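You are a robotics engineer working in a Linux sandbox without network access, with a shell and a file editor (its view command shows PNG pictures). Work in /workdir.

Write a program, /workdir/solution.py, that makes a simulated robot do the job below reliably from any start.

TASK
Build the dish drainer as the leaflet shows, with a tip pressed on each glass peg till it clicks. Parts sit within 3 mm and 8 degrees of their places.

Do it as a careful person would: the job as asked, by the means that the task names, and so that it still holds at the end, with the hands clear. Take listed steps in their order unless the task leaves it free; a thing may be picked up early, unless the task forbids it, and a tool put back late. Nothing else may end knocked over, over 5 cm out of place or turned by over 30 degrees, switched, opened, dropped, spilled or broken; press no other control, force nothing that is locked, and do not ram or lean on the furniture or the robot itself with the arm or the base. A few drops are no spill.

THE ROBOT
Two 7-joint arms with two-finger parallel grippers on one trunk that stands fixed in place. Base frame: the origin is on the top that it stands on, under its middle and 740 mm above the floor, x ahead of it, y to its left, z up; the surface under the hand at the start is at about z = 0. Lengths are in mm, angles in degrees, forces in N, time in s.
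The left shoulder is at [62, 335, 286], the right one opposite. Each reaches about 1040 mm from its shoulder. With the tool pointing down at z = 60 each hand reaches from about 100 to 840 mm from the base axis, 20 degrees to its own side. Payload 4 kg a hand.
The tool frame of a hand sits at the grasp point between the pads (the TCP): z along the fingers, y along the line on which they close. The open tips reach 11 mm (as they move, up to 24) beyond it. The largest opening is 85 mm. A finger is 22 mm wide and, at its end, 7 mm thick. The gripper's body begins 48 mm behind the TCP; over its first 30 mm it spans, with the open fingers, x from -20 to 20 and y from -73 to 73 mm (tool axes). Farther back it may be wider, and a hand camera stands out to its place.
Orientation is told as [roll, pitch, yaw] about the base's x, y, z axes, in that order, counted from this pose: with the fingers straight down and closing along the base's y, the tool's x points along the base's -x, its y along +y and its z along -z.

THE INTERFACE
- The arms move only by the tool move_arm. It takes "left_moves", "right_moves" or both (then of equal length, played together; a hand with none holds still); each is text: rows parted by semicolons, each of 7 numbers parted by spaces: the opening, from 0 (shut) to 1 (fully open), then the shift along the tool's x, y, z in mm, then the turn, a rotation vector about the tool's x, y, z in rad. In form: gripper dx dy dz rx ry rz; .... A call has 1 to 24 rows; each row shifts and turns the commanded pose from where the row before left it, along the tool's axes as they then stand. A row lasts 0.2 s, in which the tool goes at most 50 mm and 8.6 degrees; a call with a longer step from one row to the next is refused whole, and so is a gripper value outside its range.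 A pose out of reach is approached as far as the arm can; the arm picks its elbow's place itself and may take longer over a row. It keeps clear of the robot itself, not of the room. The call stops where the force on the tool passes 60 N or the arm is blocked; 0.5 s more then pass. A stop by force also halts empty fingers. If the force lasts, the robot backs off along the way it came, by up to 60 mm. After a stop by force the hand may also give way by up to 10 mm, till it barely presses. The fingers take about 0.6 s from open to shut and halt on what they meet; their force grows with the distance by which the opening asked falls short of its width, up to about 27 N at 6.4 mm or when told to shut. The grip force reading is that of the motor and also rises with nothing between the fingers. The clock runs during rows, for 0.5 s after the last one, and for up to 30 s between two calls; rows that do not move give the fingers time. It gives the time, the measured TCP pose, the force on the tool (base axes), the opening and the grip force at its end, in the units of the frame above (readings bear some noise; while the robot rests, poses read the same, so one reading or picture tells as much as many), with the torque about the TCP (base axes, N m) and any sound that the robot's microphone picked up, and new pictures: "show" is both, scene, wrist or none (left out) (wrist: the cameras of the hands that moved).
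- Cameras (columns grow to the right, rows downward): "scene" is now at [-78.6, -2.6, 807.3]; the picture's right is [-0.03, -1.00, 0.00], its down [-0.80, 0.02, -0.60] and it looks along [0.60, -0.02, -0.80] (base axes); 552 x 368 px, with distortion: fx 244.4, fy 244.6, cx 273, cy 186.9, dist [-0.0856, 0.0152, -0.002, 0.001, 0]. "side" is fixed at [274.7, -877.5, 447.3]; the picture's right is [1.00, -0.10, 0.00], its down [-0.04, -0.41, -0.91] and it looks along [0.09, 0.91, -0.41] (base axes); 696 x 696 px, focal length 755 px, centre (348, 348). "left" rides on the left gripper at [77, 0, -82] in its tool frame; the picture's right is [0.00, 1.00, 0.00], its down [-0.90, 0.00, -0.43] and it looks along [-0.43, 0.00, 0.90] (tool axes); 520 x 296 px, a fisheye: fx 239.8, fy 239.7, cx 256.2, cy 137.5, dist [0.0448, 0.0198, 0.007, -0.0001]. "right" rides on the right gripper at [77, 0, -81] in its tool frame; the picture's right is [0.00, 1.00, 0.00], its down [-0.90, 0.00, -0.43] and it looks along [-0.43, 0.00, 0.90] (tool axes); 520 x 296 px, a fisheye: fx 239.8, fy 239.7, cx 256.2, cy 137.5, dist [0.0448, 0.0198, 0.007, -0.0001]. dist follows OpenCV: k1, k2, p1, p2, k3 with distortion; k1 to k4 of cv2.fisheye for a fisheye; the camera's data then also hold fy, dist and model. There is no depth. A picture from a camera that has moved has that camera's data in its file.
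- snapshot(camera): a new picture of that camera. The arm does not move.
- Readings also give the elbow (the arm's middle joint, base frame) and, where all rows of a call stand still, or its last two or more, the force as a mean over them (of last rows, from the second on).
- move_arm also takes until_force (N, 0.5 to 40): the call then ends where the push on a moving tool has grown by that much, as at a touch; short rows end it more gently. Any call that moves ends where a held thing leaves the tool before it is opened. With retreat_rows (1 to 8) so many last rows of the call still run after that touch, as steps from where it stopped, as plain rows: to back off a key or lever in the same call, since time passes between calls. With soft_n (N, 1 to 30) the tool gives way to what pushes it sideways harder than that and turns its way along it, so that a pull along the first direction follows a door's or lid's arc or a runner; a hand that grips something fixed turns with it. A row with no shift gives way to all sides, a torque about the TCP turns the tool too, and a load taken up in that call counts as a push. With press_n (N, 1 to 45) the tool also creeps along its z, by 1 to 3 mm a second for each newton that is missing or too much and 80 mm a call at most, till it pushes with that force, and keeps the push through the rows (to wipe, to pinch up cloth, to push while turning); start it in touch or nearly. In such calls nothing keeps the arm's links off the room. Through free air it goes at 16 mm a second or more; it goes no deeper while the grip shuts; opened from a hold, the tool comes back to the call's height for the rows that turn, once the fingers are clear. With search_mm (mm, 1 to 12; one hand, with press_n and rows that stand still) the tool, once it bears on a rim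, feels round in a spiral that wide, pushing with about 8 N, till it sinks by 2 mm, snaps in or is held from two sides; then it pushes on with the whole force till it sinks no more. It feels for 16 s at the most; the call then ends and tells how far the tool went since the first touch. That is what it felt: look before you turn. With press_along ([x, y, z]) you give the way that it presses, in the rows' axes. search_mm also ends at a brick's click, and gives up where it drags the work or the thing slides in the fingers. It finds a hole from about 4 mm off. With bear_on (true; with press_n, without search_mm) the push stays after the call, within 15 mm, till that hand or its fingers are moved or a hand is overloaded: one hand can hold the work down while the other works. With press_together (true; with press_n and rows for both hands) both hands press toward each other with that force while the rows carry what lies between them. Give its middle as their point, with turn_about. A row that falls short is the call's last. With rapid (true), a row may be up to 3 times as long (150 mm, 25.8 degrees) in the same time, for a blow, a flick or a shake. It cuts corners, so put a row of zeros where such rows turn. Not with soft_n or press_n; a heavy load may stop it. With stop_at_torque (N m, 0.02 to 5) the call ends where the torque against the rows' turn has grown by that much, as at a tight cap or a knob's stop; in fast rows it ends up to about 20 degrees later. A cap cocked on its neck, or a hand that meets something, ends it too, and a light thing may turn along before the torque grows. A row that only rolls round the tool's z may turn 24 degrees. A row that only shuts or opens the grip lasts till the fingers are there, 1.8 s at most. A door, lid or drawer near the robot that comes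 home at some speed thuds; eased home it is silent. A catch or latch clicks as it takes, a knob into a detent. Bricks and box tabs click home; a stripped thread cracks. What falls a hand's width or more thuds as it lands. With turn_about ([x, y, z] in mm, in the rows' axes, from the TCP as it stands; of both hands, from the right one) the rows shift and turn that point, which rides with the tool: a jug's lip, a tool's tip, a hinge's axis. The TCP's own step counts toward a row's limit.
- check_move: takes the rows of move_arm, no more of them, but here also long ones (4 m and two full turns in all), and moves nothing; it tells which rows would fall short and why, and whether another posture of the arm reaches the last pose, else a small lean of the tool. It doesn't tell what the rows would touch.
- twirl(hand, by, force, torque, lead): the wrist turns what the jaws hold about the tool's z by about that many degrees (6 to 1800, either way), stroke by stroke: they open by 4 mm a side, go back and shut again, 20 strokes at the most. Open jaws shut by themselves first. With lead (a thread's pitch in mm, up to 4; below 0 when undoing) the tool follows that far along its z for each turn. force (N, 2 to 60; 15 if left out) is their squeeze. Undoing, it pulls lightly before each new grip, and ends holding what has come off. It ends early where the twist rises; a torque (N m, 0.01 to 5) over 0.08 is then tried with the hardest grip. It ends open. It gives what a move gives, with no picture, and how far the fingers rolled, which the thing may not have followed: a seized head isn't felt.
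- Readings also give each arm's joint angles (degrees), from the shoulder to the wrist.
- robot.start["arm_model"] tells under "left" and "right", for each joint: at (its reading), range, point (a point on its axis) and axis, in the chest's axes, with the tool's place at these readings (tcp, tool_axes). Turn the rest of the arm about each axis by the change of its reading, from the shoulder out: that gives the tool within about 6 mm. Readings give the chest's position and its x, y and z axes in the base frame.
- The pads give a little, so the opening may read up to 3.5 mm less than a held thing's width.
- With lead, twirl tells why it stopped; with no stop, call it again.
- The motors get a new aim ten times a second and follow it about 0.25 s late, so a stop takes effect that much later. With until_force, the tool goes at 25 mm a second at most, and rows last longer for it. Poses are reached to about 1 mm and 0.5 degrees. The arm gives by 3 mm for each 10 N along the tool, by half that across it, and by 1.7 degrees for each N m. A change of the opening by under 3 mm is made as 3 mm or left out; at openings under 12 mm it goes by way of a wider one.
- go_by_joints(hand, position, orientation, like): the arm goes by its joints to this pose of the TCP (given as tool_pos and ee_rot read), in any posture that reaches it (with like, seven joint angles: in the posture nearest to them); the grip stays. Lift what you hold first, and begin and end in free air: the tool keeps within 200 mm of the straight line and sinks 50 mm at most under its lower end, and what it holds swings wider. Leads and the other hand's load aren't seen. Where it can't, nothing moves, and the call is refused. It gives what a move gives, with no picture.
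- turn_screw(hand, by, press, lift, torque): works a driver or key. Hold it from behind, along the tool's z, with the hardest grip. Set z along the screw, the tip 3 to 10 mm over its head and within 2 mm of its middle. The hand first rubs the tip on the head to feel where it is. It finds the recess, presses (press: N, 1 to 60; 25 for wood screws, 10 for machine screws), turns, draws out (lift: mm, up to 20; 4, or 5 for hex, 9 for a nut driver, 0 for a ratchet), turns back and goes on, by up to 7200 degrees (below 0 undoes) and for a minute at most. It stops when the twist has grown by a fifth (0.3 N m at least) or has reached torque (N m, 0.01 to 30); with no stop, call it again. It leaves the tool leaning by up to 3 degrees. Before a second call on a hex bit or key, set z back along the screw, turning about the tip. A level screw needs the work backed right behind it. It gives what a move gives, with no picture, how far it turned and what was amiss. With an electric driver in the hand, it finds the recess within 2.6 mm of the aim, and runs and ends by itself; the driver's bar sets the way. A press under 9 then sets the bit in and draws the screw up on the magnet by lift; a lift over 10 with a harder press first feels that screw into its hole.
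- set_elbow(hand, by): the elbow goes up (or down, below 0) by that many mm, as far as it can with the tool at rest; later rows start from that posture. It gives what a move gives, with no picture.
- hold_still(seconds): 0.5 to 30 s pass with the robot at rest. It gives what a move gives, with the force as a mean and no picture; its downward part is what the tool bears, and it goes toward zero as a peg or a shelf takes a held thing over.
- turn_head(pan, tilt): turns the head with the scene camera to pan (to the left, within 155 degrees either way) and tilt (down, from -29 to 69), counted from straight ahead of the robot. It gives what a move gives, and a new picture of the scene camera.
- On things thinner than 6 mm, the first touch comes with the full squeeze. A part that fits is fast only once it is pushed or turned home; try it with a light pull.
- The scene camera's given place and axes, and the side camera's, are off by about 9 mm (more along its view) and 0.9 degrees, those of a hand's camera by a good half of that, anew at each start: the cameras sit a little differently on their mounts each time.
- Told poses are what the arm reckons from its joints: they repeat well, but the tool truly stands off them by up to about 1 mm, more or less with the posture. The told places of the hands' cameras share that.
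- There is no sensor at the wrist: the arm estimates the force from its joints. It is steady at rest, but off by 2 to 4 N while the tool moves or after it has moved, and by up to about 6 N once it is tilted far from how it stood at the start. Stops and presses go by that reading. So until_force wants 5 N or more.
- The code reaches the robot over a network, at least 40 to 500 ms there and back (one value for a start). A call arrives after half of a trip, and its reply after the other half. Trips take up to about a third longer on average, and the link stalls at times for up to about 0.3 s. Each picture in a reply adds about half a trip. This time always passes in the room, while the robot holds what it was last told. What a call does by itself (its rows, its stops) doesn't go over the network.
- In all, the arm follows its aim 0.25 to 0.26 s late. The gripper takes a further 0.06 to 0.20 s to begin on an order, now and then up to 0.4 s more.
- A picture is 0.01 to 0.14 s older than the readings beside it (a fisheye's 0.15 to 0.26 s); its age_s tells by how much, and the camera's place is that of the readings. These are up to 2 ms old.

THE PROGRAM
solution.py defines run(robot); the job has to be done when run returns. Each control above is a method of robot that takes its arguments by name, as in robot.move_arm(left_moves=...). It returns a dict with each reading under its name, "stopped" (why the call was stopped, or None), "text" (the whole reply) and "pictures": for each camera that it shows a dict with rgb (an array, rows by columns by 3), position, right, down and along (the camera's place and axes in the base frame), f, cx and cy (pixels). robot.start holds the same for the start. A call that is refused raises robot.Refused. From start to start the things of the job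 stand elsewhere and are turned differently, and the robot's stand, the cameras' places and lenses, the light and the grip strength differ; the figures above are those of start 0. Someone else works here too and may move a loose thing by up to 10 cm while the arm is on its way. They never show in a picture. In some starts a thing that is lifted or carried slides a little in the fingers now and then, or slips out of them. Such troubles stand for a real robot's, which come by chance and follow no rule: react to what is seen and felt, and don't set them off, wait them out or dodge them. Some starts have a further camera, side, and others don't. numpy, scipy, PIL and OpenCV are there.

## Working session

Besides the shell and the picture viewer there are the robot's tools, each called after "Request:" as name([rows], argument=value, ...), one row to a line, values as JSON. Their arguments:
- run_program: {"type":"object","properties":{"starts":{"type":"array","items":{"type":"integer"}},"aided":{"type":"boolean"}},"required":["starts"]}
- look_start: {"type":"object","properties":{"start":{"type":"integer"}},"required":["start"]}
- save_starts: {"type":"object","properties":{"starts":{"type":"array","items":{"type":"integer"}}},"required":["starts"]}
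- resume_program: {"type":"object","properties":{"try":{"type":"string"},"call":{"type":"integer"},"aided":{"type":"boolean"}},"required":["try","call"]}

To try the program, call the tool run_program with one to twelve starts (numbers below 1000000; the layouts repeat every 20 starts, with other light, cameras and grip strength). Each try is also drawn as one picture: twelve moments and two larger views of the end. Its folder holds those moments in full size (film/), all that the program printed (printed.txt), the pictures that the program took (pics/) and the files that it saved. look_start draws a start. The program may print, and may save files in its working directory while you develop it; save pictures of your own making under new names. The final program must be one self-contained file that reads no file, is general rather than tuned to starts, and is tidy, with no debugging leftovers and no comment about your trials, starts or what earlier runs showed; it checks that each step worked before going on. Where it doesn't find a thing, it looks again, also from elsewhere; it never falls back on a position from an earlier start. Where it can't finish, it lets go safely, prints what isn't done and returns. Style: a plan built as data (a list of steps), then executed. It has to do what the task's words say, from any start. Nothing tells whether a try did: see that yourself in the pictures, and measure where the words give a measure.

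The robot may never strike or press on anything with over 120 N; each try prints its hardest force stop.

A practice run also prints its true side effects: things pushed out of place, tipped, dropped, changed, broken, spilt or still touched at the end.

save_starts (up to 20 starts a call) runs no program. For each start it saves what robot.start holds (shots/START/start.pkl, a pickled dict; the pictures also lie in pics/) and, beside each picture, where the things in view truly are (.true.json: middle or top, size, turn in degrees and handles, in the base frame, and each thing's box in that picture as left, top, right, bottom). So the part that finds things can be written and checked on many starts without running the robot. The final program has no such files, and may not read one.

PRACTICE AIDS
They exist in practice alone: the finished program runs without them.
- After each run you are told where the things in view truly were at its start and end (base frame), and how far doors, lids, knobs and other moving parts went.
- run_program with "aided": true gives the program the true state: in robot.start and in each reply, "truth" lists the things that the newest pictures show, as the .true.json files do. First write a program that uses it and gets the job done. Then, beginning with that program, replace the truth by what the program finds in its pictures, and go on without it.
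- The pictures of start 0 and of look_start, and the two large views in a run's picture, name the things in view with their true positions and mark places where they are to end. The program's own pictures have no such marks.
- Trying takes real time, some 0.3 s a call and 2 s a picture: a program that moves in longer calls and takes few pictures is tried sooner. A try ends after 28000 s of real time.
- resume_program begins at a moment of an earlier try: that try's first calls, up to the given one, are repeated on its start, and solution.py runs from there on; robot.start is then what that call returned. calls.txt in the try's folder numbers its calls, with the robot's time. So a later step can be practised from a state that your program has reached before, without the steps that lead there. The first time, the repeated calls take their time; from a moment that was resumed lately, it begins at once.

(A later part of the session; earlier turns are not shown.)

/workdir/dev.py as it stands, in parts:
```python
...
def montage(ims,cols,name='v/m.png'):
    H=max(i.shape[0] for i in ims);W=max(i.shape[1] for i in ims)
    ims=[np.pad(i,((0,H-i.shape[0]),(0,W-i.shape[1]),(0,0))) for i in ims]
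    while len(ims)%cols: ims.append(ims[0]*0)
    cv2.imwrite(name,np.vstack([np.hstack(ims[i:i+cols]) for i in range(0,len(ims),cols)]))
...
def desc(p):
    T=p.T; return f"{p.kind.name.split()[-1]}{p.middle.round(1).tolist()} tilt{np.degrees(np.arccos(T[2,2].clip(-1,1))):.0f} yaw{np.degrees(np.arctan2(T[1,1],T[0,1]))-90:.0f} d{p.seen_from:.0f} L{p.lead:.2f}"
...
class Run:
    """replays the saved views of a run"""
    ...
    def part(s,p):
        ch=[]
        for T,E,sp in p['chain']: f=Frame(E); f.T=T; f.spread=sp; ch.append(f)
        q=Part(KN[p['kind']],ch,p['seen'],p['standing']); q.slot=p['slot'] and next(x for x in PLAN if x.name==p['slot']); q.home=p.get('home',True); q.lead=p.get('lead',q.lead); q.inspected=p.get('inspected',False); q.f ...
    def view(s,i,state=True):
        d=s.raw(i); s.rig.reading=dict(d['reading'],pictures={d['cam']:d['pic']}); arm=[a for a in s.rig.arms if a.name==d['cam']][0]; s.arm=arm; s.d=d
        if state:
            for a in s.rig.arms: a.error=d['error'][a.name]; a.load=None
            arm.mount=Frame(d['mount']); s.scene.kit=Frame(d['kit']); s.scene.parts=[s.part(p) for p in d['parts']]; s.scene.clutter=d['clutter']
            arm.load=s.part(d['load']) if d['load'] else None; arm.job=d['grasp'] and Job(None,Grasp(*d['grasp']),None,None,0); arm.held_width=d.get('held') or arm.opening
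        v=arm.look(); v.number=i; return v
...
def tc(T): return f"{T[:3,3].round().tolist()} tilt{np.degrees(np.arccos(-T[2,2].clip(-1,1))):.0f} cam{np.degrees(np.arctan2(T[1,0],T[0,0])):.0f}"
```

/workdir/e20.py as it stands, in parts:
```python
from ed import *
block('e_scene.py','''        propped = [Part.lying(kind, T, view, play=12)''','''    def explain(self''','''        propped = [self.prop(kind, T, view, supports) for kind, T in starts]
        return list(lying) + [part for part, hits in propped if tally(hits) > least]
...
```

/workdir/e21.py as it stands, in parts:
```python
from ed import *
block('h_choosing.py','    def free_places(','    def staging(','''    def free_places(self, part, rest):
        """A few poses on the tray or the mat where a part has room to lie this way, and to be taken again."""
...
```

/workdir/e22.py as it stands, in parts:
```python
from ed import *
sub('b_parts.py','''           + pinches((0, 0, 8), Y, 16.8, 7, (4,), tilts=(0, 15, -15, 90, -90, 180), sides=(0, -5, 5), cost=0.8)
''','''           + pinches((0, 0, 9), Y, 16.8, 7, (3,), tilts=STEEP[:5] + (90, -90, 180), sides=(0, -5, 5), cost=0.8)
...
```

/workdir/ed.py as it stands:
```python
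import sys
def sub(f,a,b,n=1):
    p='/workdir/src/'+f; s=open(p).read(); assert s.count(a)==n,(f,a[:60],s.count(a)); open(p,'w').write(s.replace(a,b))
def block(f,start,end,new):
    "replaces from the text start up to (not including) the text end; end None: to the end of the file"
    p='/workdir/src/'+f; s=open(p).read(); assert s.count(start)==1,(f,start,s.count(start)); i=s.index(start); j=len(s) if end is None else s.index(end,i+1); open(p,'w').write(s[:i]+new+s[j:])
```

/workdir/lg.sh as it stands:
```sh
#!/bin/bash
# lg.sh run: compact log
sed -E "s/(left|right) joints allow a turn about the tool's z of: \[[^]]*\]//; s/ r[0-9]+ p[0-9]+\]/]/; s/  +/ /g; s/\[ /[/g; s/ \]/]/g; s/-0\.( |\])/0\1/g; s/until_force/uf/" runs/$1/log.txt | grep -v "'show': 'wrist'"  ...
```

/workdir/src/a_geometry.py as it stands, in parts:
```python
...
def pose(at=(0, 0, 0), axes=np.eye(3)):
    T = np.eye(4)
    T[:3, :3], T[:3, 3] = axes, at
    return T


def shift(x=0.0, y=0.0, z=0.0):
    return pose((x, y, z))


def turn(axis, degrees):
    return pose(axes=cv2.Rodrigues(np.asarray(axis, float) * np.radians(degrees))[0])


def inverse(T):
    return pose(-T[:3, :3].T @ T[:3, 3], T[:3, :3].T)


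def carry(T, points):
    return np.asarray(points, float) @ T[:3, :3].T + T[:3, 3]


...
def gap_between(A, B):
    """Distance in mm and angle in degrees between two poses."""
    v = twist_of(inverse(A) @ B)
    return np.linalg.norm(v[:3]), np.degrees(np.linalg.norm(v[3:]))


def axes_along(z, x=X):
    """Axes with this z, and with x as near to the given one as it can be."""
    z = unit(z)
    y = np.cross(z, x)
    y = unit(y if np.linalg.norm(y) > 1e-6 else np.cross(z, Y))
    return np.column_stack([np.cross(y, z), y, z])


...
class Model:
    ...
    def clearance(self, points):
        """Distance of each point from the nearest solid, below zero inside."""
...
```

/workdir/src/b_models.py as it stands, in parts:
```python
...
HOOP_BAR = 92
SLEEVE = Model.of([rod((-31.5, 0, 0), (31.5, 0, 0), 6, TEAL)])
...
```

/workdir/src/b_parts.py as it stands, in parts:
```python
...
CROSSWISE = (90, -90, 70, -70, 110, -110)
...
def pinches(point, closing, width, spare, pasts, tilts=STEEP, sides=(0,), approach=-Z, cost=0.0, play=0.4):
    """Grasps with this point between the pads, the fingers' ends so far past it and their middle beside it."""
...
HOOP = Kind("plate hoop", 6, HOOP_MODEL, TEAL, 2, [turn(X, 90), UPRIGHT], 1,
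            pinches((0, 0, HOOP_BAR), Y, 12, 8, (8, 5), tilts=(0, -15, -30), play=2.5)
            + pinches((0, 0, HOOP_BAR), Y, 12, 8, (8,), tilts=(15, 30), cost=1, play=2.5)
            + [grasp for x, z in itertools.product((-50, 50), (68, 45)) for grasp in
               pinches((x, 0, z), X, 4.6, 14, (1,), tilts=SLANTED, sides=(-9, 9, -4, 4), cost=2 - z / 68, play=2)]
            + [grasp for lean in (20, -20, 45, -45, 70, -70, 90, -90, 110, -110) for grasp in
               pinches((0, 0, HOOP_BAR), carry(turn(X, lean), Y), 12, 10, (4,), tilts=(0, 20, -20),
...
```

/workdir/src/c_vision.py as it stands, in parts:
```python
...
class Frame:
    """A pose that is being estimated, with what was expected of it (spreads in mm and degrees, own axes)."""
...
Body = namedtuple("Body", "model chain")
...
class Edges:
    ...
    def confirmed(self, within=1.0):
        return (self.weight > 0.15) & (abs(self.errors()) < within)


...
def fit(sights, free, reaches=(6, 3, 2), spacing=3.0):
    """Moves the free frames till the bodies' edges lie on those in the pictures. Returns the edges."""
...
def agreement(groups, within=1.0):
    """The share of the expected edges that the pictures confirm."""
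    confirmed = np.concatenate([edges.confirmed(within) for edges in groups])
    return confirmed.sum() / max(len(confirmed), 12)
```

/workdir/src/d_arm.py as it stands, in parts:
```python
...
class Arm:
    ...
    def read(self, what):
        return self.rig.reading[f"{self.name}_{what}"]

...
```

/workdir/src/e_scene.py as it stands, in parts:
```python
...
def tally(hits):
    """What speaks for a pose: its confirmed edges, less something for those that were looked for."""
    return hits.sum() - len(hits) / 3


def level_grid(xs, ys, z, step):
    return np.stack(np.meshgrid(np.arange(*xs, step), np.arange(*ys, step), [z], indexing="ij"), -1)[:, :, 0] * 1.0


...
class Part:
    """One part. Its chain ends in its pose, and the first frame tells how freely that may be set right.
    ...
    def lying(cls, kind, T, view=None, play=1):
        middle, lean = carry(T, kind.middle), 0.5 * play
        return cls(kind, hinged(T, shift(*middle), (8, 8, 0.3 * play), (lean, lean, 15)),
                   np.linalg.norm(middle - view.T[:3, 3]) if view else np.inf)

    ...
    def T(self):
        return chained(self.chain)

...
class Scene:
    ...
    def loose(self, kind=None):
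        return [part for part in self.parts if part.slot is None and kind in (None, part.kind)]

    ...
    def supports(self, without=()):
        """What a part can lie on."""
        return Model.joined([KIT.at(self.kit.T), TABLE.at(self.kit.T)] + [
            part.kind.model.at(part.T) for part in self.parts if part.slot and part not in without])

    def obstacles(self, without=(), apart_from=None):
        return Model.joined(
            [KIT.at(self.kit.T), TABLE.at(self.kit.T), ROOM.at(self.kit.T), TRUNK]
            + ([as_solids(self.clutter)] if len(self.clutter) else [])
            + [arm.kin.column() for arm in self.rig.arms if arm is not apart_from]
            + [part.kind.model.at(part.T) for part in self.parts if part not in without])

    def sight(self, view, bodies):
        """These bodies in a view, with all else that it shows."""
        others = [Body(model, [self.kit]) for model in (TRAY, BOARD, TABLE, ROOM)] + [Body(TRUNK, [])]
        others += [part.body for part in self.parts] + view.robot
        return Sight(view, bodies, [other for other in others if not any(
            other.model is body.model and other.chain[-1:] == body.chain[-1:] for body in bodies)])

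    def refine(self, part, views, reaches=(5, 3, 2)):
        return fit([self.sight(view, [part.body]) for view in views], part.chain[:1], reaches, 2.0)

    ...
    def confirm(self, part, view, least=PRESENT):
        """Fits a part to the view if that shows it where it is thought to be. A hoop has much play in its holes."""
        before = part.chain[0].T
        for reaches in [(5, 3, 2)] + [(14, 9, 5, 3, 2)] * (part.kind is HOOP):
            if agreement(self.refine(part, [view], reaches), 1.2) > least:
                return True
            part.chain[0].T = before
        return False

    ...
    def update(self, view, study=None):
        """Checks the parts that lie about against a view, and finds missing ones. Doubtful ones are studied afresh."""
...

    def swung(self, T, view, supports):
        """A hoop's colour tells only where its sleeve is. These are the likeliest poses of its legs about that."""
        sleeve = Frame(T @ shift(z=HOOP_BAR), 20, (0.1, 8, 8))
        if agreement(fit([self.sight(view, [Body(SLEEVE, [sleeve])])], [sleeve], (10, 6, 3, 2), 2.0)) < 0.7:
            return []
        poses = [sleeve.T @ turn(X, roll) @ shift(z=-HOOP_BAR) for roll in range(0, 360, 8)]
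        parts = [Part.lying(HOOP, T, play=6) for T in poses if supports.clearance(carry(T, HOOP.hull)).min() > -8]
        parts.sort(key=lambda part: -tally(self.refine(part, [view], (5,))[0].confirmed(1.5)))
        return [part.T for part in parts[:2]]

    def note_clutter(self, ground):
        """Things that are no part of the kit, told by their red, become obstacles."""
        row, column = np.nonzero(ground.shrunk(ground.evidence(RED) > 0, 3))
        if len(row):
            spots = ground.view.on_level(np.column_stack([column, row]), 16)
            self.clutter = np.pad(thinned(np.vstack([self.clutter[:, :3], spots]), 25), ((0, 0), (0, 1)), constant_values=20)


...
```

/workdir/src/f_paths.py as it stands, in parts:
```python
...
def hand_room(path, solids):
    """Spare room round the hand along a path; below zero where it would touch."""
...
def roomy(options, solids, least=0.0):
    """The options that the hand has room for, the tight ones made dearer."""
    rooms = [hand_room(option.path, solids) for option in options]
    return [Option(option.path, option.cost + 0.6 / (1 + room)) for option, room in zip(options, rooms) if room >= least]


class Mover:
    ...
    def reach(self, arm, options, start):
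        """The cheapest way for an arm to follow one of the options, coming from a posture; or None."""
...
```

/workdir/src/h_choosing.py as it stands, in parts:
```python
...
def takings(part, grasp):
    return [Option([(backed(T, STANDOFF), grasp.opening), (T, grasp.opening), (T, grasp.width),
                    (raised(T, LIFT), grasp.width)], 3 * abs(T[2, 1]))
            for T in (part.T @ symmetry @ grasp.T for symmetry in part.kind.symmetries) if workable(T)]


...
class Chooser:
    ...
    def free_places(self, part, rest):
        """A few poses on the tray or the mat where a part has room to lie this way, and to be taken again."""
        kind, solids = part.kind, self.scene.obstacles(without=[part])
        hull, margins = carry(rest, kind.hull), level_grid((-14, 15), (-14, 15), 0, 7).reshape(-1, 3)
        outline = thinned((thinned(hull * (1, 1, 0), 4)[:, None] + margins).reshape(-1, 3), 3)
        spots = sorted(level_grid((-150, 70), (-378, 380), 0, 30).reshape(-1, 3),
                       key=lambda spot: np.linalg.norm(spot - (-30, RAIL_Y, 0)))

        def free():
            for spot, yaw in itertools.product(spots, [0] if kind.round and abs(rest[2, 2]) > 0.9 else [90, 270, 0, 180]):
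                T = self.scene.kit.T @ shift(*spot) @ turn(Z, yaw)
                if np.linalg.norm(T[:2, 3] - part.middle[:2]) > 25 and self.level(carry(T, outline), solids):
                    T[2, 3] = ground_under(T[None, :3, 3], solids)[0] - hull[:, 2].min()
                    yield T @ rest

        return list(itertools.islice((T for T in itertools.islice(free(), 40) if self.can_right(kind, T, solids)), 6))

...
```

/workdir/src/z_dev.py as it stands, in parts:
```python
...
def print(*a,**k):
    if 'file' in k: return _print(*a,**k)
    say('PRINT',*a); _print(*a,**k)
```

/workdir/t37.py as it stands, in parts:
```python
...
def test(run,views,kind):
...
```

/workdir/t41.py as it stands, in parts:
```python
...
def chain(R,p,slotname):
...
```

```bash
cd /workdir && cat dev.py && cat t37.py && cat t39.py && cat dl.sh && ls runs | tail -30
```

```text
import pickle,sys,glob,time,json
for f in sorted(glob.glob('/workdir/src/[a-y]_*.py')): exec(compile(open(f).read(),f,'exec'))
np.set_printoptions(suppress=True,linewidth=200,precision=2)
def six(T): v=twist_of(T); return np.r_[v[:3],np.degrees(v[3:])].round(2)
def draw(groups,s=2,flip=True):
    v=groups[0].view; im=cv2.resize(v.rgb[:,:,::-1],None,fx=s,fy=s,interpolation=cv2.INTER_CUBIC)
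    for e in groups:
        if e.view is not v: continue
        for p,ok in zip(v.pixels(e.points()),e.confirmed()):
            x,y=((p+.5)*s-.5).round().astype(int); im[max(y,0):y+2,max(x,0):x+2]=(0,255,0) if ok else (0,0,255)
    return np.ascontiguousarray(im[::-1,::-1]) if flip and v.fisheye else im
def montage(ims,cols,name='v/m.png'):
    H=max(i.shape[0] for i in ims);W=max(i.shape[1] for i in ims)
    ims=[np.pad(i,((0,H-i.shape[0]),(0,W-i.shape[1]),(0,0))) for i in ims]
    while len(ims)%cols: ims.append(ims[0]*0)
    cv2.imwrite(name,np.vstack([np.hstack(ims[i:i+cols]) for i in range(0,len(ims),cols)]))
def byview(groups):
    d={}
    for e in groups: d.setdefault(id(e.view),[]).append(e)
    return list(d.values())
class FR:
    class Refused(Exception): pass
def fake(s):
    r=FR(); r.start=pickle.load(open(f'shots/{s}/start.pkl','rb')); return Rig(r)
def truth(s):
    return list({(t['name'],tuple(t['centre'])):t for f in glob.glob(f'shots/{s}/pics/*.true.json') for t in json.load(open(f))['things']}.values())
def paint(view,bodies,s=2,flip=True):
    im=cv2.resize(view.rgb[:,:,::-1],None,fx=s,fy=s,interpolation=cv2.INTER_CUBIC); eye=view.T[:3,3]
    for b in bodies:
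        m=b.model.at(chained(b.chain)); P=m.outline(eye,.6/s/view.focal[0]*2)[0]
        P=P[m.cast(eye,unit(P-eye))[0]>np.linalg.norm(P-eye,axis=1)-.5]; px=view.pixels(P); px=((px[view.inside(px,0)]+.5)*s-.5).round().astype(int)
        im[px[:,1],px[:,0]]=(255,0,255)
    return np.ascontiguousarray(im[::-1,::-1]) if flip and view.fisheye else im
def desc(p):
    T=p.T; return f"{p.kind.name.split()[-1]}{p.middle.round(1).tolist()} tilt{np.degrees(np.arccos(T[2,2].clip(-1,1))):.0f} yaw{np.degrees(np.arctan2(T[1,1],T[0,1]))-90:.0f} d{p.seen_from:.0f} L{p.lead:.2f}"
KN={k.name:k for k in KINDS}
class Run:
    """replays the saved views of a run"""
    def __init__(s,run):
        s.run=run if '/' in run else 'runs/'+run; r=FR(); r.start=pickle.load(open(s.run+'/start.pkl','rb')); s.rig=Rig(r); s.scene=Scene(s.rig); s.truth=r.start.get('truth')
        s.n=len(glob.glob(s.run+'/views/*.pkl')); s.mover=Mover(s.rig,s.scene); s.lookout=Lookout(s.rig,s.scene,s.mover)
        s.rig.call=lambda *a,**k:None
    def raw(s,i): return pickle.load(open(f'{s.run}/views/{i}.pkl','rb'))
    def part(s,p):
        ch=[]
        for T,E,sp in p['chain']: f=Frame(E); f.T=T; f.spread=sp; ch.append(f)
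        q=Part(KN[p['kind']],ch,p['seen'],p['standing']); q.slot=p['slot'] and next(x for x in PLAN if x.name==p['slot']); q.home=p.get('home',True); q.lead=p.get('lead',q.lead); q.inspected=p.get('inspected',False); q.fast=p.get('fast',True); return q
    def view(s,i,state=True):
        d=s.raw(i); s.rig.reading=dict(d['reading'],pictures={d['cam']:d['pic']}); arm=[a for a in s.rig.arms if a.name==d['cam']][0]; s.arm=arm; s.d=d
        if state:
            for a in s.rig.arms: a.error=d['error'][a.name]; a.load=None
            arm.mount=Frame(d['mount']); s.scene.kit=Frame(d['kit']); s.scene.parts=[s.part(p) for p in d['parts']]; s.scene.clutter=d['clutter']
            arm.load=s.part(d['load']) if d['load'] else None; arm.job=d['grasp'] and Job(None,Grasp(*d['grasp']),None,None,0); arm.held_width=d.get('held') or arm.opening
        v=arm.look(); v.number=i; return v
    def calibrated(s):
        try: kit,mounts,errors=pickle.load(open(s.run+'/cal.pkl','rb'))
        except FileNotFoundError:
            s.scene.kit=Frame(s.raw(0)['kit'])
            for k,arm in enumerate(s.rig.arms):
                vs=[s.view(i,False) for i in range(4*k,4*k+4)]; assert s.lookout.fit_camera(arm,vs,k==0)
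            kit,mounts,errors=s.scene.kit.T,[a.mount.T for a in s.rig.arms],[a.error for a in s.rig.arms]; pickle.dump((kit,mounts,errors),open(s.run+'/cal.pkl','wb'))
        s.scene.kit=Frame(kit); s.scene.parts=s.scene.stocked()
        for a,m,e in zip(s.rig.arms,mounts,errors): a.mount=Frame(m); a.error=e
        return s
def tdesc(T): return ' '.join(f"{t['name'].split()[-1]}{[int(x) for x in t['centre']]}y{t['yaw']:.0f}t{t['tilt']}" for t in T if t['name'] not in('plate hoop','glass peg','pot divider'))
def around(v,im,point,s,r=(80,60)):
    x,y=((v.size-1-v.pixels(point))*s).astype(int); rx,ry=r[0]*s,r[1]*s; im=np.pad(im,((ry,ry),(rx,rx),(0,0))); x=np.clip(x,0,v.size[0]*s); y=np.clip(y,0,v.size[1]*s); return im[y:y+2*ry,x:x+2*rx]
def near(R,kind,p): return min((q for q in R.scene.parts if q.kind is kind),key=lambda q:np.linalg.norm(q.middle-p))
def reading_at(R,n):
    txt=open(R.run+'/replies.txt').read().split(f'--- {n} ')[1].split('\n--- ')[0]; rd=dict(R.rig.reading)
    for l in txt.split('\n'):
        k,_,x=l.partition(': ')
        if k in rd and k!='text':
            try: rd[k]=eval(x)
            except Exception: pass
    R.rig.reading=rd
    for a in R.rig.arms: a.steady=a.told
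    return txt.split('\n')[0]
def tc(T): return f"{T[:3,3].round().tolist()} tilt{np.degrees(np.arccos(-T[2,2].clip(-1,1))):.0f} cam{np.degrees(np.arctan2(T[1,0],T[0,0])):.0f}"
from dev import *
def test(run,views,kind):
    R=Run(run); ims=[]
    for i in views:
        v=R.view(i); sc=R.scene; sc.parts=[p for p in sc.parts if p.kind is not kind or p.standing]; before=list(sc.parts); t=time.time(); sc.hints=[]; sc.update(v)
        new=[p for p in sc.parts if p not in before]
        tr=[(t_['centre'],t_['tilt']) for t_ in R.rig.reading.get('truth') or [] if t_['name']==kind.name and t_['tilt']>10]
        print(run,i,f'{time.time()-t:.1f}s',[desc(p) for p in new],tr,'hints',[h.spot.round().tolist() for h in sc.hints])
        for p in new:
            ch=Chooser(R.rig,sc,R.mover); s=[s for s in PLAN if s.kind is kind and not sc.fitted(s.name)][0]; t=time.time()
            j=ch.job(p,[sc.goal(s)],s.depth); w='direct'
            if not j: j=ch.staging([p]); w='stage'
            print('    ',s.name,w,j and (j.pick.arm.name,[g is j.grasp for g in kind.grasps].index(True),round(j.cost,2),tc(j.pick.path[1][0]),tc(j.place.path[1][0])),f'{time.time()-t:.1f}s')
        ims.append(paint(v,[p.body for p in new],1))
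    return ims
ims=test('015_start42',[81,82,83,161,162,163],HOOP)+test('015_start49',[146,147,165],DIVIDER)
montage(ims,3)
from dev import *
R=Run('017_start43'); ims=[]
for i in (66,67,74,75,76):
    v=R.view(i); sc=R.scene; kind=HOOP; sc.parts=[p for p in sc.parts if p.kind is not kind or p.standing]
    g=Ground(v,placed(sc.sight(v,[]).others)); ev=g.evidence(kind.colour); patch,area,spot=g.largest_patch(ev); m=Matcher(g,ev,patch); sup=sc.supports()
    gs=sorted([x for rest in kind.rests for x in m.guesses(kind,rest,sup)],key=lambda x:-x[0])
    for s,T in gs[:1]:
      for tilt in (0,-22,22):
        S=T@shift(z=92); S=pose(S[:3,3],axes_along(Z,S[:3,0]))@turn(Y,tilt)
        sl=Frame(S,20,(0.1,20,20)); a=sl.T.copy()
        e=fit([sc.sight(v,[Body(SLEEVE,[sl])])],[sl],(10,6,3,2),2.0)
        print(i,round(s),round(ev[patch].sum()),a[:3,3].round(),a[:3,0].round(2),'->',sl.T[:3,3].round(),sl.T[:3,0].round(2),round(agreement(e),2),round(agreement(e,.4),2))
#!/bin/bash
./lg.sh $1 ${4:-170} | sed -n "/===== $2/,/===== ${3:-XXX}/p" | grep -vE " mv |align|! move|gauge|taken|search done; missing \[\]" | sed -E 's/\([0-9.]+s\)//; s/^\[([0-9]+)s c([0-9]+)\]/\1 c\2/; s/job [0-9.]+s/job/; s/([0-9])\.[0-9]([],])/\1\2/g; s/, /,/g'
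011_start21
012_start20
012_start21
012_start22
012_start23
012_start25
012_start27
012_start28
012_start30
012_start31
012_start33
012_start34
012_start36
013_start28
014_start28
015_start40
015_start41
015_start42
015_start43
015_start44
015_start45
015_start46
015_start47
015_start48
015_start49
015_start54
015_start56
016_start56
017_start40
017_start43
```

```bash
cd /workdir && export OMP_NUM_THREADS=1 OPENBLAS_NUM_THREADS=1 && cat > e1.py <<'E'
from ed import *
sub('b_parts.py','''            + [grasp for lean in (20,''','''            + [grasp for x, z in itertools.product((-50, 50), (45, 68, 22)) for grasp in
               pinches((x, 0, z), X, 4.6, 14, (1,), tilts=CROSSWISE, cost=1.5, play=2)]
            + [grasp for lean in (20,''')
block('e_scene.py','    def swung(','    def note_clutter','''    def swung(self, T, view, supports):
        """A hoop's colour tells only where its sleeve is. These are the likeliest poses of its legs about that."""
        level = pose(carry(T, (0, 0, HOOP_BAR)), axes_along(Z, T[:3, 0]))
        sleeves = [Frame(level @ turn(Y, tilt), 20, (0.1, 20, 20)) for tilt in (0, 22, -22)]
        shares = [agreement(fit([self.sight(view, [Body(SLEEVE, [sleeve])])], [sleeve], (10, 6, 3, 2), 2.0), 0.6)
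                  for sleeve in sleeves]
        if max(shares) < 0.6:
            return []
        poses = [sleeves[np.argmax(shares)].T @ turn(X, roll) @ shift(z=-HOOP_BAR) for roll in range(0, 360, 8)]
        parts = [Part.lying(HOOP, T, play=6) for T in poses if supports.clearance(carry(T, HOOP.hull)).min() > -8]
        parts.sort(key=lambda part: -tally(self.refine(part, [view], (5,))[0].confirmed(1.5)))
        return [part.T for part in parts[:2]]

''')
E
PYTHONPATH=. python3 e1.py; python3 t39.py; cat > t42.py <<'E'
src=open('t37.py').read().split("ims=test(")[0]; exec(src)
ims=test('017_start43',[66,67,74,75,76],HOOP)+test('017_start40',[73,74],HOOP)+test('015_start42',[82,162],HOOP)
montage(ims,3)
E
python3 t42.py
```

```text
66 724 627 [380. 238.  27.] [1.   0.02 0.  ] -> [371. 236.  41.] [0.99 0.   0.17] 1.0 0.79
66 724 627 [380. 238.  27.] [0.93 0.02 0.37] -> [372. 236.  38.] [ 0.93 -0.02  0.37] 1.0 0.76
66 724 627 [380. 238.  27.] [ 0.93  0.02 -0.37] -> [372. 236.  36.] [ 1.    0.03 -0.04] 0.94 0.64
67 642 550 [376. 241.  27.] [-0.99 -0.11  0.  ] -> [372. 236.  39.] [-0.98 -0.04 -0.2 ] 1.0 0.75
67 642 550 [376. 241.  27.] [-0.92 -0.1   0.37] -> [372. 237.  38.] [-0.98 -0.05 -0.18] 1.0 0.76
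67 642 550 [376. 241.  27.] [-0.92 -0.1  -0.37] -> [372. 237.  38.] [-0.91  0.05 -0.42] 0.99 0.83
74 513 451 [376. 247.  27.] [-0.98 -0.22  0.  ] -> [370. 238.  37.] [-0.96 -0.01 -0.29] 1.0 0.86
74 513 451 [376. 247.  27.] [-0.91 -0.2   0.37] -> [380. 241.  37.] [-0.98 -0.21 -0.01] 0.82 0.75
74 513 451 [376. 247.  27.] [-0.91 -0.2  -0.37] -> [359. 239.  33.] [-0.82  0.17 -0.54] 0.85 0.69
75 899 830 [369. 232.  27.] [-0.99  0.15  0.  ] -> [369. 235.  36.] [-0.94  0.02 -0.34] 0.99 0.9
75 899 830 [369. 232.  27.] [-0.92  0.14  0.37] -> [370. 235.  36.] [-0.99  0.15  0.03] 0.92 0.82
75 899 830 [369. 232.  27.] [-0.92  0.14 -0.37] -> [369. 235.  36.] [-0.94  0.02 -0.35] 0.99 0.87
76 455 693 [370. 249.  51.] [ 0.88 -0.48  0.  ] -> [369. 233.  37.] [ 0.96 -0.12  0.26] 0.99 0.89
76 455 693 [370. 249.  51.] [ 0.81 -0.45  0.37] -> [369. 234.  38.] [ 0.95 -0.06  0.31] 1.0 0.89
76 455 693 [370. 249.  51.] [ 0.81 -0.45 -0.37] -> [368. 231.  35.] [ 0.93 -0.37  0.04] 0.94 0.76
017_start43 66 3.1s [] [([371.0, 279.0, 41.0], 90)] hints [[375.0, 239.0, 30.0], [450.0, 614.0, 30.0]]
017_start43 67 4.4s ['hoop[371.7, 278.7, 40.3] tilt90 yaw-89 d261 L0.51'] [([371.0, 279.0, 41.0], 90)] hints []
     hoop 1 direct ('left', 38, np.float64(4.49), '[412.0, 245.0, 74.0] tilt49 cam-72', '[407.0, 243.0, 102.0] tilt45 cam-90') 3.6s
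017_start43 74 5.5s ['hoop[370.2, 280.2, 38.5] tilt90 yaw-92 d282 L0.09'] [([369.0, 280.0, 40.0], 90)] hints []
     hoop 2 stage None 1.2s
017_start43 75 5.0s ['hoop[368.2, 278.7, 43.1] tilt97 yaw-71 d194 L0.56'] [([369.0, 280.0, 40.0], 90)] hints []
     hoop 2 stage None 1.1s
017_start43 76 6.7s ['hoop[369.2, 279.3, 40.2] tilt91 yaw-268 d186 L1.01'] [([369.0, 280.0, 40.0], 90)] hints []
     hoop 2 stage None 1.4s
017_start40 73 4.9s ['hoop[385.1, 220.8, 15.3] tilt87 yaw-11 d195 L0.16'] [([385.0, 222.0, 15.0], 88)] hints []
     hoop 4 stage None 1.3s
017_start40 74 5.1s [] [([385.0, 222.0, 15.0], 88)] hints [[379.0, 175.0, 30.0]]
015_start42 82 4.6s ['hoop[354.2, 169.1, 33.4] tilt68 yaw-171 d266 L0.39'] [([353.0, 169.0, 34.0], 69)] hints []
     hoop 1 direct ('right', 42, np.float64(3.26), '[314.0, 134.0, 66.0] tilt23 cam-76', '[256.0, -6.0, 102.0] tilt45 cam-90') 5.6s
015_start42 162 4.9s ['hoop[354.1, 172.6, 34.3] tilt70 yaw-172 d262 L0.43'] [([353.0, 169.0, 33.0], 68)] hints []
     hoop 6 stage ('left', 127, np.float64(4.14), '[406.0, 176.0, 60.0] tilt21 cam105', '[257.0, -267.0, 40.0] tilt0 cam-0') 7.6s
```

View /workdir/v/m.png

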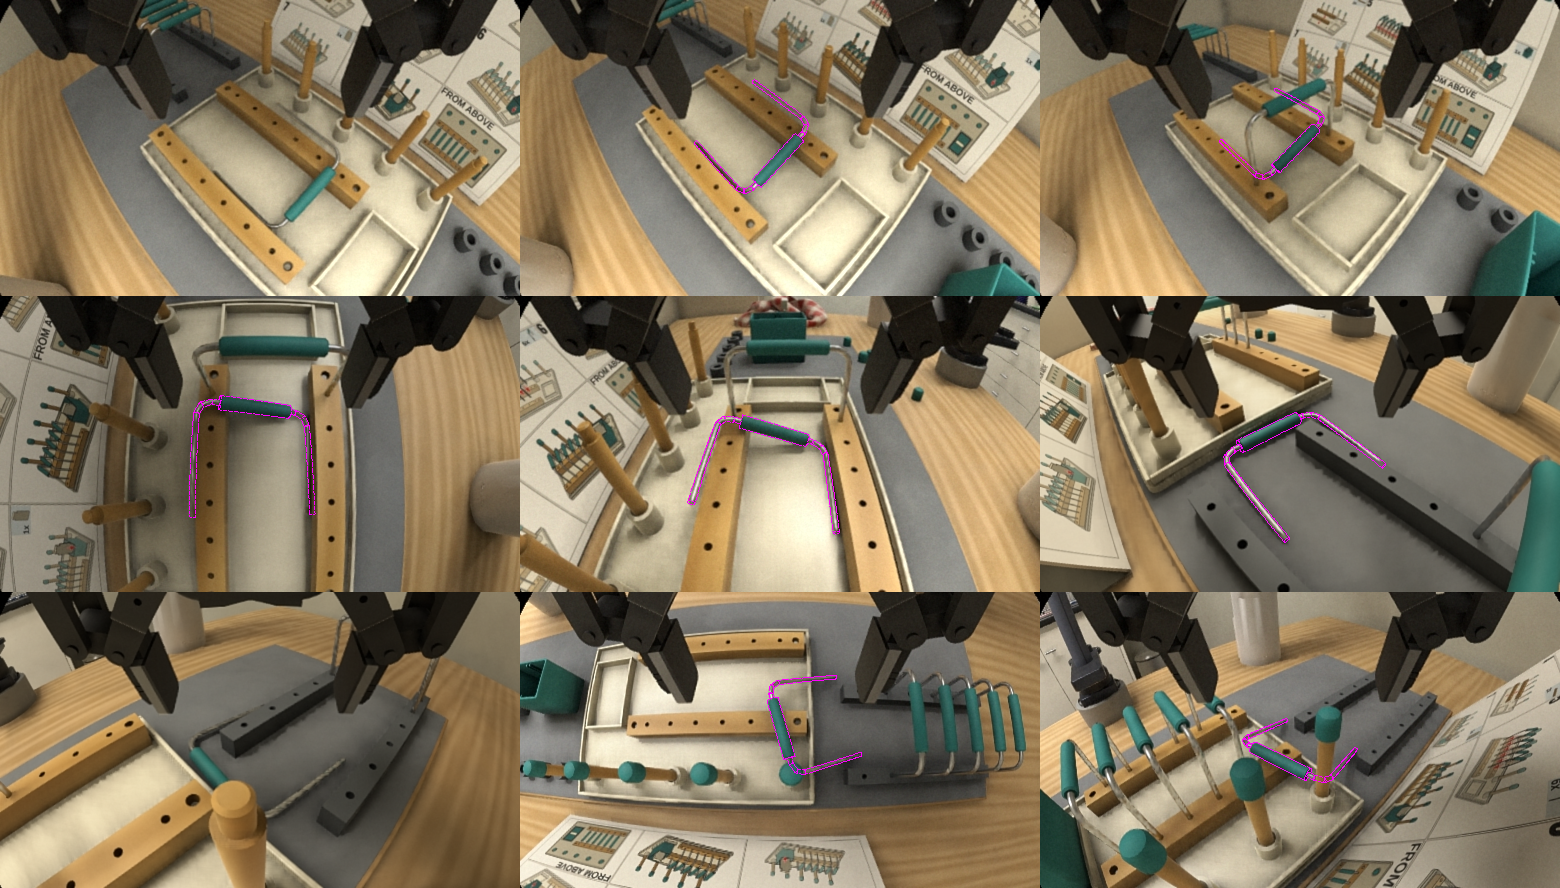

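```bash
cd /workdir && export OMP_NUM_THREADS=1 OPENBLAS_NUM_THREADS=1 && cat > t43.py <<'E'
from dev import *
for run,i in (('017_start40',73),('017_start43',76)):
    R=Run(run); kind=HOOP
    v=R.view(i); sc=R.scene; sc.parts=[p for p in sc.parts if p.kind is not kind or p.standing]; before=list(sc.parts); sc.update(v)
    p=[p for p in sc.parts if p not in before][0]; ch=Chooser(R.rig,sc,R.mover); solids=sc.obstacles(without=[p])
    print(desc(p),p.T.round(2))
    n=0
    for k,g in enumerate(kind.grasps):
        tk=takings(p,g); rooms=[round(hand_room(t.path,solids),1) for t in tk]
        if rooms and max(rooms)>-1.5:
            ok=roomy(tk,solids); print(k,round(g.cost,2),g.T[:3,3].round(),[tc(t.path[1][0]) for t in tk],rooms,[bool(R.mover.reach(a,ok,a.joints)) for a in R.rig.arms] if ok else '')
    for rest in kind.handy: print('free',[T[:3,3].round().tolist() for T in ch.free_places(p,rest)])
E
python3 t43.py
```

```text
hoop[385.1, 220.8, 15.3] tilt87 yaw-11 d195 L0.16 [[  1.     0.01  -0.1  389.77]
 [ -0.1    0.04  -0.99 269.52]
 [ -0.     1.     0.04  13.18]
 [  0.     0.     0.     1.  ]]
41 1.98 [-50.  19.  81.] ['[332.0, 194.0, 36.0] tilt42 cam84'] [np.float64(-0.8)] 
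57 2.18 [-50.  21.  78.] ['[333.0, 198.0, 38.0] tilt32 cam84'] [np.float64(0.1)] [True, True]
65 2.28 [-50.  24.  74.] ['[333.0, 202.0, 41.0] tilt32 cam84'] [np.float64(-0.1)] 
66 2.28 [ 50. -24.  74.] ['[333.0, 202.0, 41.0] tilt32 cam-96'] [np.float64(-0.1)] 
108 2.7 [-50. -23.  68.] ['[433.0, 198.0, 39.0] tilt3 cam-95'] [np.float64(2.8)] [True, True]
109 2.7 [-50.  23.  68.] ['[334.0, 208.0, 39.0] tilt3 cam85'] [np.float64(-0.9)] 
111 2.7 [-50.  22.  76.] ['[333.0, 200.0, 38.0] tilt17 cam84'] [np.float64(0.4)] [True, True]
112 2.7 [-50. -22.  60.] ['[434.0, 206.0, 37.0] tilt23 cam-95'] [np.float64(-1.4)] 
126 2.7 [ 50. -23.  68.] ['[334.0, 208.0, 39.0] tilt3 cam-95'] [np.float64(-0.9)] 
127 2.7 [50. 23. 68.] ['[433.0, 198.0, 39.0] tilt3 cam85'] [np.float64(2.8)] [True, True]
128 2.7 [ 50. -22.  76.] ['[333.0, 200.0, 38.0] tilt17 cam-96'] [np.float64(0.4)] [True, True]
131 2.7 [50. 22. 60.] ['[434.0, 206.0, 37.0] tilt23 cam85'] [np.float64(-1.4)] 
free []
hoop[369.2, 279.3, 40.2] tilt91 yaw-268 d186 L1.01 [[  0.94  -0.34  -0.02 370.16]
 [ -0.02  -0.01  -1.   328.23]
 [  0.34   0.94  -0.02  41.08]
 [  0.     0.     0.     1.  ]]
102 2.7 [-50. -23.  45.] ['[408.0, 282.0, 79.0] tilt20 cam-91'] [np.float64(7.3)] [False, True]
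104 2.7 [-50. -22.  53.] ['[409.0, 274.0, 77.0] tilt29 cam-84'] [np.float64(3.8)] [True, True]
106 2.7 [-50. -22.  37.] ['[409.0, 290.0, 78.0] tilt27 cam-98'] [np.float64(4.2)] [True, False]
108 2.7 [-50. -23.  68.] ['[408.0, 259.0, 78.0] tilt20 cam-91'] [np.float64(6.9)] [True, True]
112 2.7 [-50. -22.  60.] ['[409.0, 267.0, 77.0] tilt27 cam-98'] [np.float64(3.8)] [True, False]
114 2.7 [-50. -23.  22.] ['[409.0, 305.0, 79.0] tilt20 cam-91'] [np.float64(7.7)] [False, True]
116 2.7 [-50. -22.  30.] ['[409.0, 297.0, 78.0] tilt29 cam-84'] [np.float64(4.2)] [True, True]
118 2.7 [-50. -22.  14.] ['[410.0, 313.0, 78.0] tilt27 cam-98'] [np.float64(4.6)] [True, False]
121 2.7 [50. 23. 45.] ['[408.0, 282.0, 79.0] tilt20 cam89'] [np.float64(7.3)] [False, True]
123 2.7 [50. 22. 53.] ['[409.0, 274.0, 77.0] tilt29 cam96'] [np.float64(3.8)] [True, True]
125 2.7 [50. 22. 37.] ['[409.0, 290.0, 78.0] tilt27 cam82'] [np.float64(4.2)] [True, False]
127 2.7 [50. 23. 68.] ['[408.0, 259.0, 78.0] tilt20 cam89'] [np.float64(6.9)] [True, True]
131 2.7 [50. 22. 60.] ['[409.0, 267.0, 77.0] tilt27 cam82'] [np.float64(3.8)] [True, False]
133 2.7 [50. 23. 22.] ['[409.0, 305.0, 79.0] tilt20 cam89'] [np.float64(7.7)] [False, True]
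135 2.7 [50. 22. 30.] ['[409.0, 297.0, 78.0] tilt29 cam96'] [np.float64(4.2)] [True, True]
137 2.7 [50. 22. 14.] ['[410.0, 313.0, 78.0] tilt27 cam82'] [np.float64(4.6)] [True, False]
free []
```

```bash
cd /workdir && export OMP_NUM_THREADS=1 OPENBLAS_NUM_THREADS=1 && cat > t44.py <<'E'
from dev import *
for run,i in (('017_start40',73),('017_start43',76)):
    R=Run(run); kind=HOOP
    v=R.view(i); sc=R.scene; sc.parts=[p for p in sc.parts if p.kind is not kind or p.standing]; before=list(sc.parts); sc.update(v)
    p=[p for p in sc.parts if p not in before][0]; ch=Chooser(R.rig,sc,R.mover); solids=sc.obstacles(without=[p])
    print([(q.kind.name,carry(inverse(sc.kit.T),q.middle).round().tolist()) for q in sc.loose()], 'clutter',len(sc.clutter))
    cr=ch.can_right
    def f(kind,T,solids):
        r=cr(kind,T,solids); print(carry(inverse(sc.kit.T)@T,kind.middle).round(),T[:3,2].round(2),r, max([hand_room(t.path,solids) for g in kind.grasps if g.width<5 and abs(g.T[2,2])>.5 for t in takings(Part.lying(kind,T),g)])); return r
    ch.can_right=f
    ch.free_places(p,kind.handy[0])
E
python3 t44.py
```

```text
[('plate hoop', [30.0, 348.0, 60.0]), ('plate hoop', [30.0, 382.0, 60.0]), ('pot divider', [-28.0, -345.0, 58.0]), ('peg tip', [-199.0, -120.0, 10.0]), ('peg tip', [-203.0, -81.0, 10.0]), ('cutlery pot', [-13.0, -259.0, 50.0]), ('peg tip', [-227.0, -308.0, 8.0]), ('peg tip', [-147.0, -438.0, 8.0]), ('peg tip', [-137.0, -384.0, 21.0]), ('plate hoop', [-0.0, 211.0, 15.0])] clutter 47
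[('plate hoop', [30.0, 280.0, 60.0]), ('plate hoop', [30.0, 314.0, 60.0]), ('plate hoop', [30.0, 348.0, 60.0]), ('plate hoop', [30.0, 382.0, 60.0]), ('pot divider', [-27.0, -345.0, 58.0]), ('peg tip', [-209.0, -189.0, 10.0]), ('peg tip', [-233.0, -155.0, 10.0]), ('cutlery pot', [-17.0, -269.0, 49.0]), ('peg tip', [-158.0, -346.0, 21.0]), ('peg tip', [-169.0, -262.0, 21.0]), ('peg tip', [-197.0, -305.0, 10.0]), ('plate hoop', [-17.0, 19.0, 41.0])] clutter 2
```

```bash
cd /workdir && export OMP_NUM_THREADS=1 OPENBLAS_NUM_THREADS=1 && cat > e1.py <<'E'
from ed import *
sub('h_choosing.py','level_grid((-150, 70), (-378, 380), 0, 30)','level_grid((-280, 70), (-378, 380), 0, 30)')
sub('h_choosing.py','"""A few poses on the tray or the mat where a part has room to lie this way, and to be taken again."""','"""A few poses near the tray\'s middle where a part has room to lie this way, and to be taken again."""')
E
PYTHONPATH=. python3 e1.py; python3 t44.py; python3 t42.py; cat t41.py | head -40
```

```text
[('plate hoop', [30.0, 348.0, 60.0]), ('plate hoop', [30.0, 382.0, 60.0]), ('pot divider', [-28.0, -345.0, 58.0]), ('peg tip', [-199.0, -120.0, 10.0]), ('peg tip', [-203.0, -81.0, 10.0]), ('cutlery pot', [-13.0, -259.0, 50.0]), ('peg tip', [-227.0, -308.0, 8.0]), ('peg tip', [-147.0, -438.0, 8.0]), ('peg tip', [-137.0, -384.0, 21.0]), ('plate hoop', [-0.0, 211.0, 15.0])] clutter 47
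[-100.  222.   17.] [ 0. -1.  0.] True 3.3209490673199475
[-100.  222.   17.] [-0.  1. -0.] False 3.3209490673199467
[-250.   42.    6.] [ 1.  0. -0.] True 3.320918151095987
[-250.   42.    6.] [-1. -0.  0.] True 3.3209181510959906
[-100.  252.   17.] [ 1.  0. -0.] True 3.320950400275425
[-100.  252.   17.] [-1. -0.  0.] False 3.320950400275416
[-100.  252.   17.] [ 0. -1.  0.] True 3.320950400275427
[-100.  252.   17.] [-0.  1. -0.] False 3.320950400275425
[-250.   12.    6.] [ 1.  0. -0.] True 3.3209181434994965
[('plate hoop', [30.0, 280.0, 60.0]), ('plate hoop', [30.0, 314.0, 60.0]), ('plate hoop', [30.0, 348.0, 60.0]), ('plate hoop', [30.0, 382.0, 60.0]), ('pot divider', [-27.0, -345.0, 58.0]), ('peg tip', [-209.0, -189.0, 10.0]), ('peg tip', [-233.0, -155.0, 10.0]), ('cutlery pot', [-17.0, -269.0, 49.0]), ('peg tip', [-158.0, -346.0, 21.0]), ('peg tip', [-169.0, -262.0, 21.0]), ('peg tip', [-197.0, -305.0, 10.0]), ('plate hoop', [-17.0, 19.0, 41.0])] clutter 2
[-100.  222.   17.] [-0. -1.  0.] True 3.3209610263034905
[-100.  222.   17.] [ 0.  1. -0.] True 3.3209610263034905
[-100.  252.   17.] [ 1. -0. -0.] True 3.320962784799609
[-100.  252.   17.] [-1.  0.  0.] False 3.320962784799611
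[-100.  252.   17.] [-0. -1.  0.] True 3.3209627847996117
[-100.  252.   17.] [ 0.  1. -0.] True 3.3209627847996117
[-250.  -48.    6.] [-1.  0.  0.] False 3.559626133635706
[-250.  -48.    6.] [ 0.  1. -0.] False 3.5596261336357164
[-100.  282.   17.] [ 1. -0. -0.] True 3.3209645372712373
017_start43 66 3.7s [] [([371.0, 279.0, 41.0], 90)] hints [[375.0, 239.0, 30.0], [450.0, 614.0, 30.0]]
017_start43 67 5.2s ['hoop[371.7, 278.7, 40.3] tilt90 yaw-89 d261 L0.51'] [([371.0, 279.0, 41.0], 90)] hints []
     hoop 1 direct ('left', 38, np.float64(4.49), '[412.0, 245.0, 74.0] tilt49 cam-72', '[407.0, 243.0, 102.0] tilt45 cam-90') 3.0s
017_start43 74 4.5s ['hoop[370.2, 280.2, 38.5] tilt90 yaw-92 d282 L0.09'] [([369.0, 280.0, 40.0], 90)] hints []
     hoop 2 stage ('left', 104, np.float64(5.29), '[409.0, 275.0, 76.0] tilt28 cam-84', '[236.0, 516.0, 38.0] tilt20 cam90') 4.6s
017_start43 75 6.5s ['hoop[368.2, 278.7, 43.1] tilt97 yaw-71 d194 L0.56'] [([369.0, 280.0, 40.0], 90)] hints []
     hoop 2 stage ('left', 116, np.float64(5.52), '[407.0, 294.0, 83.0] tilt33 cam-81', '[236.0, 493.0, 38.0] tilt20 cam90') 4.4s
017_start43 76 5.3s ['hoop[369.2, 279.3, 40.2] tilt91 yaw-268 d186 L1.01'] [([369.0, 280.0, 40.0], 90)] hints []
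     hoop 2 stage ('left', 104, np.float64(5.3), '[409.0, 274.0, 77.0] tilt29 cam-84', '[236.0, 516.0, 38.0] tilt20 cam90') 5.7s
017_start40 73 6.4s ['hoop[385.1, 220.8, 15.3] tilt87 yaw-11 d195 L0.16'] [([385.0, 222.0, 15.0], 88)] hints []
     hoop 4 stage ('left', 128, np.float64(4.03), '[333.0, 200.0, 38.0] tilt17 cam-96', '[312.0, 212.0, 39.0] tilt20 cam0') 3.5s
017_start40 74 6.7s [] [([385.0, 222.0, 15.0], 88)] hints [[379.0, 175.0, 30.0]]
015_start42 82 6.0s ['hoop[354.2, 169.1, 33.4] tilt68 yaw-171 d266 L0.39'] [([353.0, 169.0, 34.0], 69)] hints []
     hoop 1 direct ('right', 42, np.float64(3.26), '[314.0, 134.0, 66.0] tilt23 cam-76', '[256.0, -6.0, 102.0] tilt45 cam-90') 5.4s
015_start42 162 8.0s ['hoop[354.1, 172.6, 34.3] tilt70 yaw-172 d262 L0.43'] [([353.0, 169.0, 33.0], 68)] hints []
     hoop 6 stage ('right', 109, np.float64(3.66), '[309.0, 151.0, 65.0] tilt21 cam105', '[186.0, 244.0, 40.0] tilt0 cam90') 6.9s
from dev import *
def chain(R,p,slotname):
    sc=R.scene; ch=Chooser(R.rig,sc,R.mover); s=[s for s in PLAN if s.name==slotname][0]; out=[desc(p)[:-12]]; t=time.time()
    for step in range(4):
        j=ch.job(p,[sc.goal(s)],s.depth,steep=s.clicks)
        if j: out.append(f'DIRECT {j.pick.arm.name[0]} {j.cost:.1f}'); break
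        j=ch.staging([p])
        if not j: out.append('NONE'); break
        G=j.place.path[1][0]@inverse(j.grasp.T); q=Part.lying(p.kind,G); out.append(f'{j.pick.arm.name[0]} {j.cost:.1f} '+desc(q)[3:-12])
        sc.parts.remove(p); sc.parts.append(q); p=q
    sc.parts.remove(p); print(R.run[-2:],' > '.join(out),f'{time.time()-t:.0f}s',flush=True)
if __name__=='__main__':
  for run in sys.argv[1:]:
    R=Run('015_start'+run); i=next(i for i in range(20,R.n) if sum(bool(p['slot']) for p in R.raw(i)['parts'])>=5); v=R.view(i); R.arm.load=None
    for p in R.scene.loose(TIP): chain(R,p,'tip 1')
```

```bash
cd /workdir && cat > e1.py <<'E'
from ed import *
sub('e_scene.py','''        before = part.chain[0].T
        for reaches in [(5, 3, 2)] + [(14, 9, 5, 3, 2)] * (part.kind is HOOP):
            if agreement(self.refine(part, [view], reaches), 1.2) > least:
                return True
            part.chain[0].T = before
''','''        frame, before = part.chain[0], part.chain[0].T
        for reaches in [(5, 3, 2)] + [(14, 9, 5, 3, 2)] * (part.kind is HOOP):
            share = agreement(self.refine(part, [view], reaches), 1.2)
            if share > least and not (part.standing and gap_between(frame.expected, frame.T)[1] > 12):
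                return True
            frame.T = before
''')
E
PYTHONPATH=. python3 e1.py; grep -n "does not go in" runs/017_start4*/log.txt; for r in 40 43; do ./lg.sh 017_start$r 150 | grep -E "job.*hoop" | grep -v None | cut -c1-150 | tail -12; done
```

```text
runs/017_start43/log.txt:309:[1210s c530 r2407 p254] PRINT hoop 2: the plate hoop does not go in
[652s c286] job 0.2s hoop[414.6, 222.3, 59.9] tilt0 yaw0 d0 L1.00 right g0 cost0.80 pick tilt0 cam0 place tilt0 cam0
[686s c303] job 0.1s hoop[415.0, 219.6, 59.8] tilt2 yaw-0 d0 L1.00 right g0 cost0.53 pick tilt2 cam-0 place tilt0 cam0
[728s c324] job 0.2s hoop[414.6, 256.3, 59.9] tilt0 yaw0 d0 L1.00 right g0 cost1.09 pick tilt0 cam0 place tilt0 cam-0
[768s c340] job 0.4s hoop[372.6, 83.5, 41.9] tilt91 yaw-269 d246 L0.55 left g62 cost5.62 pick tilt41 cam-77 place tilt55 cam-90
[848s c367] job 0.1s hoop[414.6, 290.3, 59.9] tilt0 yaw0 d0 L1.00 left g0 cost0.82 pick tilt0 cam0 place tilt0 cam0
[885s c384] job 0.2s hoop[414.0, 285.5, 59.8] tilt2 yaw-0 d0 L1.00 left g0 cost0.53 pick tilt2 cam-0 place tilt0 cam0
[927s c405] job 0.1s hoop[414.6, 324.3, 59.9] tilt0 yaw0 d0 L1.00 left g0 cost0.61 pick tilt0 cam0 place tilt0 cam-0
[986s c429] job 0.2s hoop[414.6, 358.3, 59.9] tilt0 yaw0 d0 L1.00 left g0 cost0.56 pick tilt0 cam0 place tilt0 cam-0
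[1048s c459] job 0.2s hoop[414.6, 392.3, 59.8] tilt0 yaw0 d0 L1.00 left g0 cost0.63 pick tilt0 cam0 place tilt0 cam-0
[1080s c474] job 0.2s hoop[414.9, 389.9, 59.6] tilt5 yaw-0 d0 L1.00 left g0 cost0.76 pick tilt5 cam-0 place tilt0 cam-0
[819s c366] job 0.1s hoop[415.6, 505.9, 59.5] tilt0 yaw-0 d0 L1.00 left g0 cost0.68 pick tilt0 cam-0 place tilt0 cam-0
[941s c408] job 0.2s hoop[415.6, 539.9, 59.5] tilt0 yaw-0 d0 L1.00 left g0 cost0.80 pick tilt0 cam-0 place tilt0 cam-0
[999s c432] job 2.3s hoop[356.5, 238.2, 71.7] tilt21 yaw-0 d0 L1.00 left g46 cost3.04 pick tilt24 cam-90 place tilt45 cam-90
[1060s c453] job 4.3s hoop[390.6, 391.7, 36.6] tilt74 yaw-2 d253 L0.83 left g58 cost3.75 pick tilt19 cam-91 place tilt55 cam-90
[1249s c546] job 4.0s hoop[392.2, 395.6, 37.2] tilt75 yaw-179 d182 L0.96 left g41 cost3.59 pick tilt30 cam90 place tilt45 cam90
[1302s c569] job 0.2s hoop[415.7, 573.9, 59.4] tilt0 yaw-0 d0 L1.00 left g0 cost0.70 pick tilt0 cam-0 place tilt0 cam0
[1332s c585] job 0.1s hoop[416.3, 576.1, 59.2] tilt1 yaw-0 d0 L1.00 left g0 cost0.64 pick tilt1 cam-0 place tilt0 cam0
[1372s c606] job 0.2s hoop[415.7, 607.9, 59.4] tilt0 yaw-0 d0 L1.00 left g0 cost0.96 pick tilt0 cam-0 place tilt0 cam-0
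[1405s c621] job 0.1s hoop[415.6, 605.9, 59.2] tilt4 yaw-0 d0 L1.00 left g0 cost1.34 pick tilt4 cam-0 place tilt0 cam-0
[1448s c642] job 0.1s hoop[415.7, 641.9, 59.4] tilt0 yaw-0 d0 L1.00 left g0 cost0.67 pick tilt0 cam-0 place tilt0 cam0
[1477s c657] job 0.2s hoop[415.8, 631.9, 57.9] tilt21 yaw-0 d0 L1.00 left g0 cost1.87 pick tilt21 cam-0 place tilt0 cam0
[1487s c662] job 0.3s hoop[413.2, 622.8, 57.0] tilt20 yaw-0 d0 L1.00 left g0 cost1.62 pick tilt20 cam0 place tilt0 cam0
```

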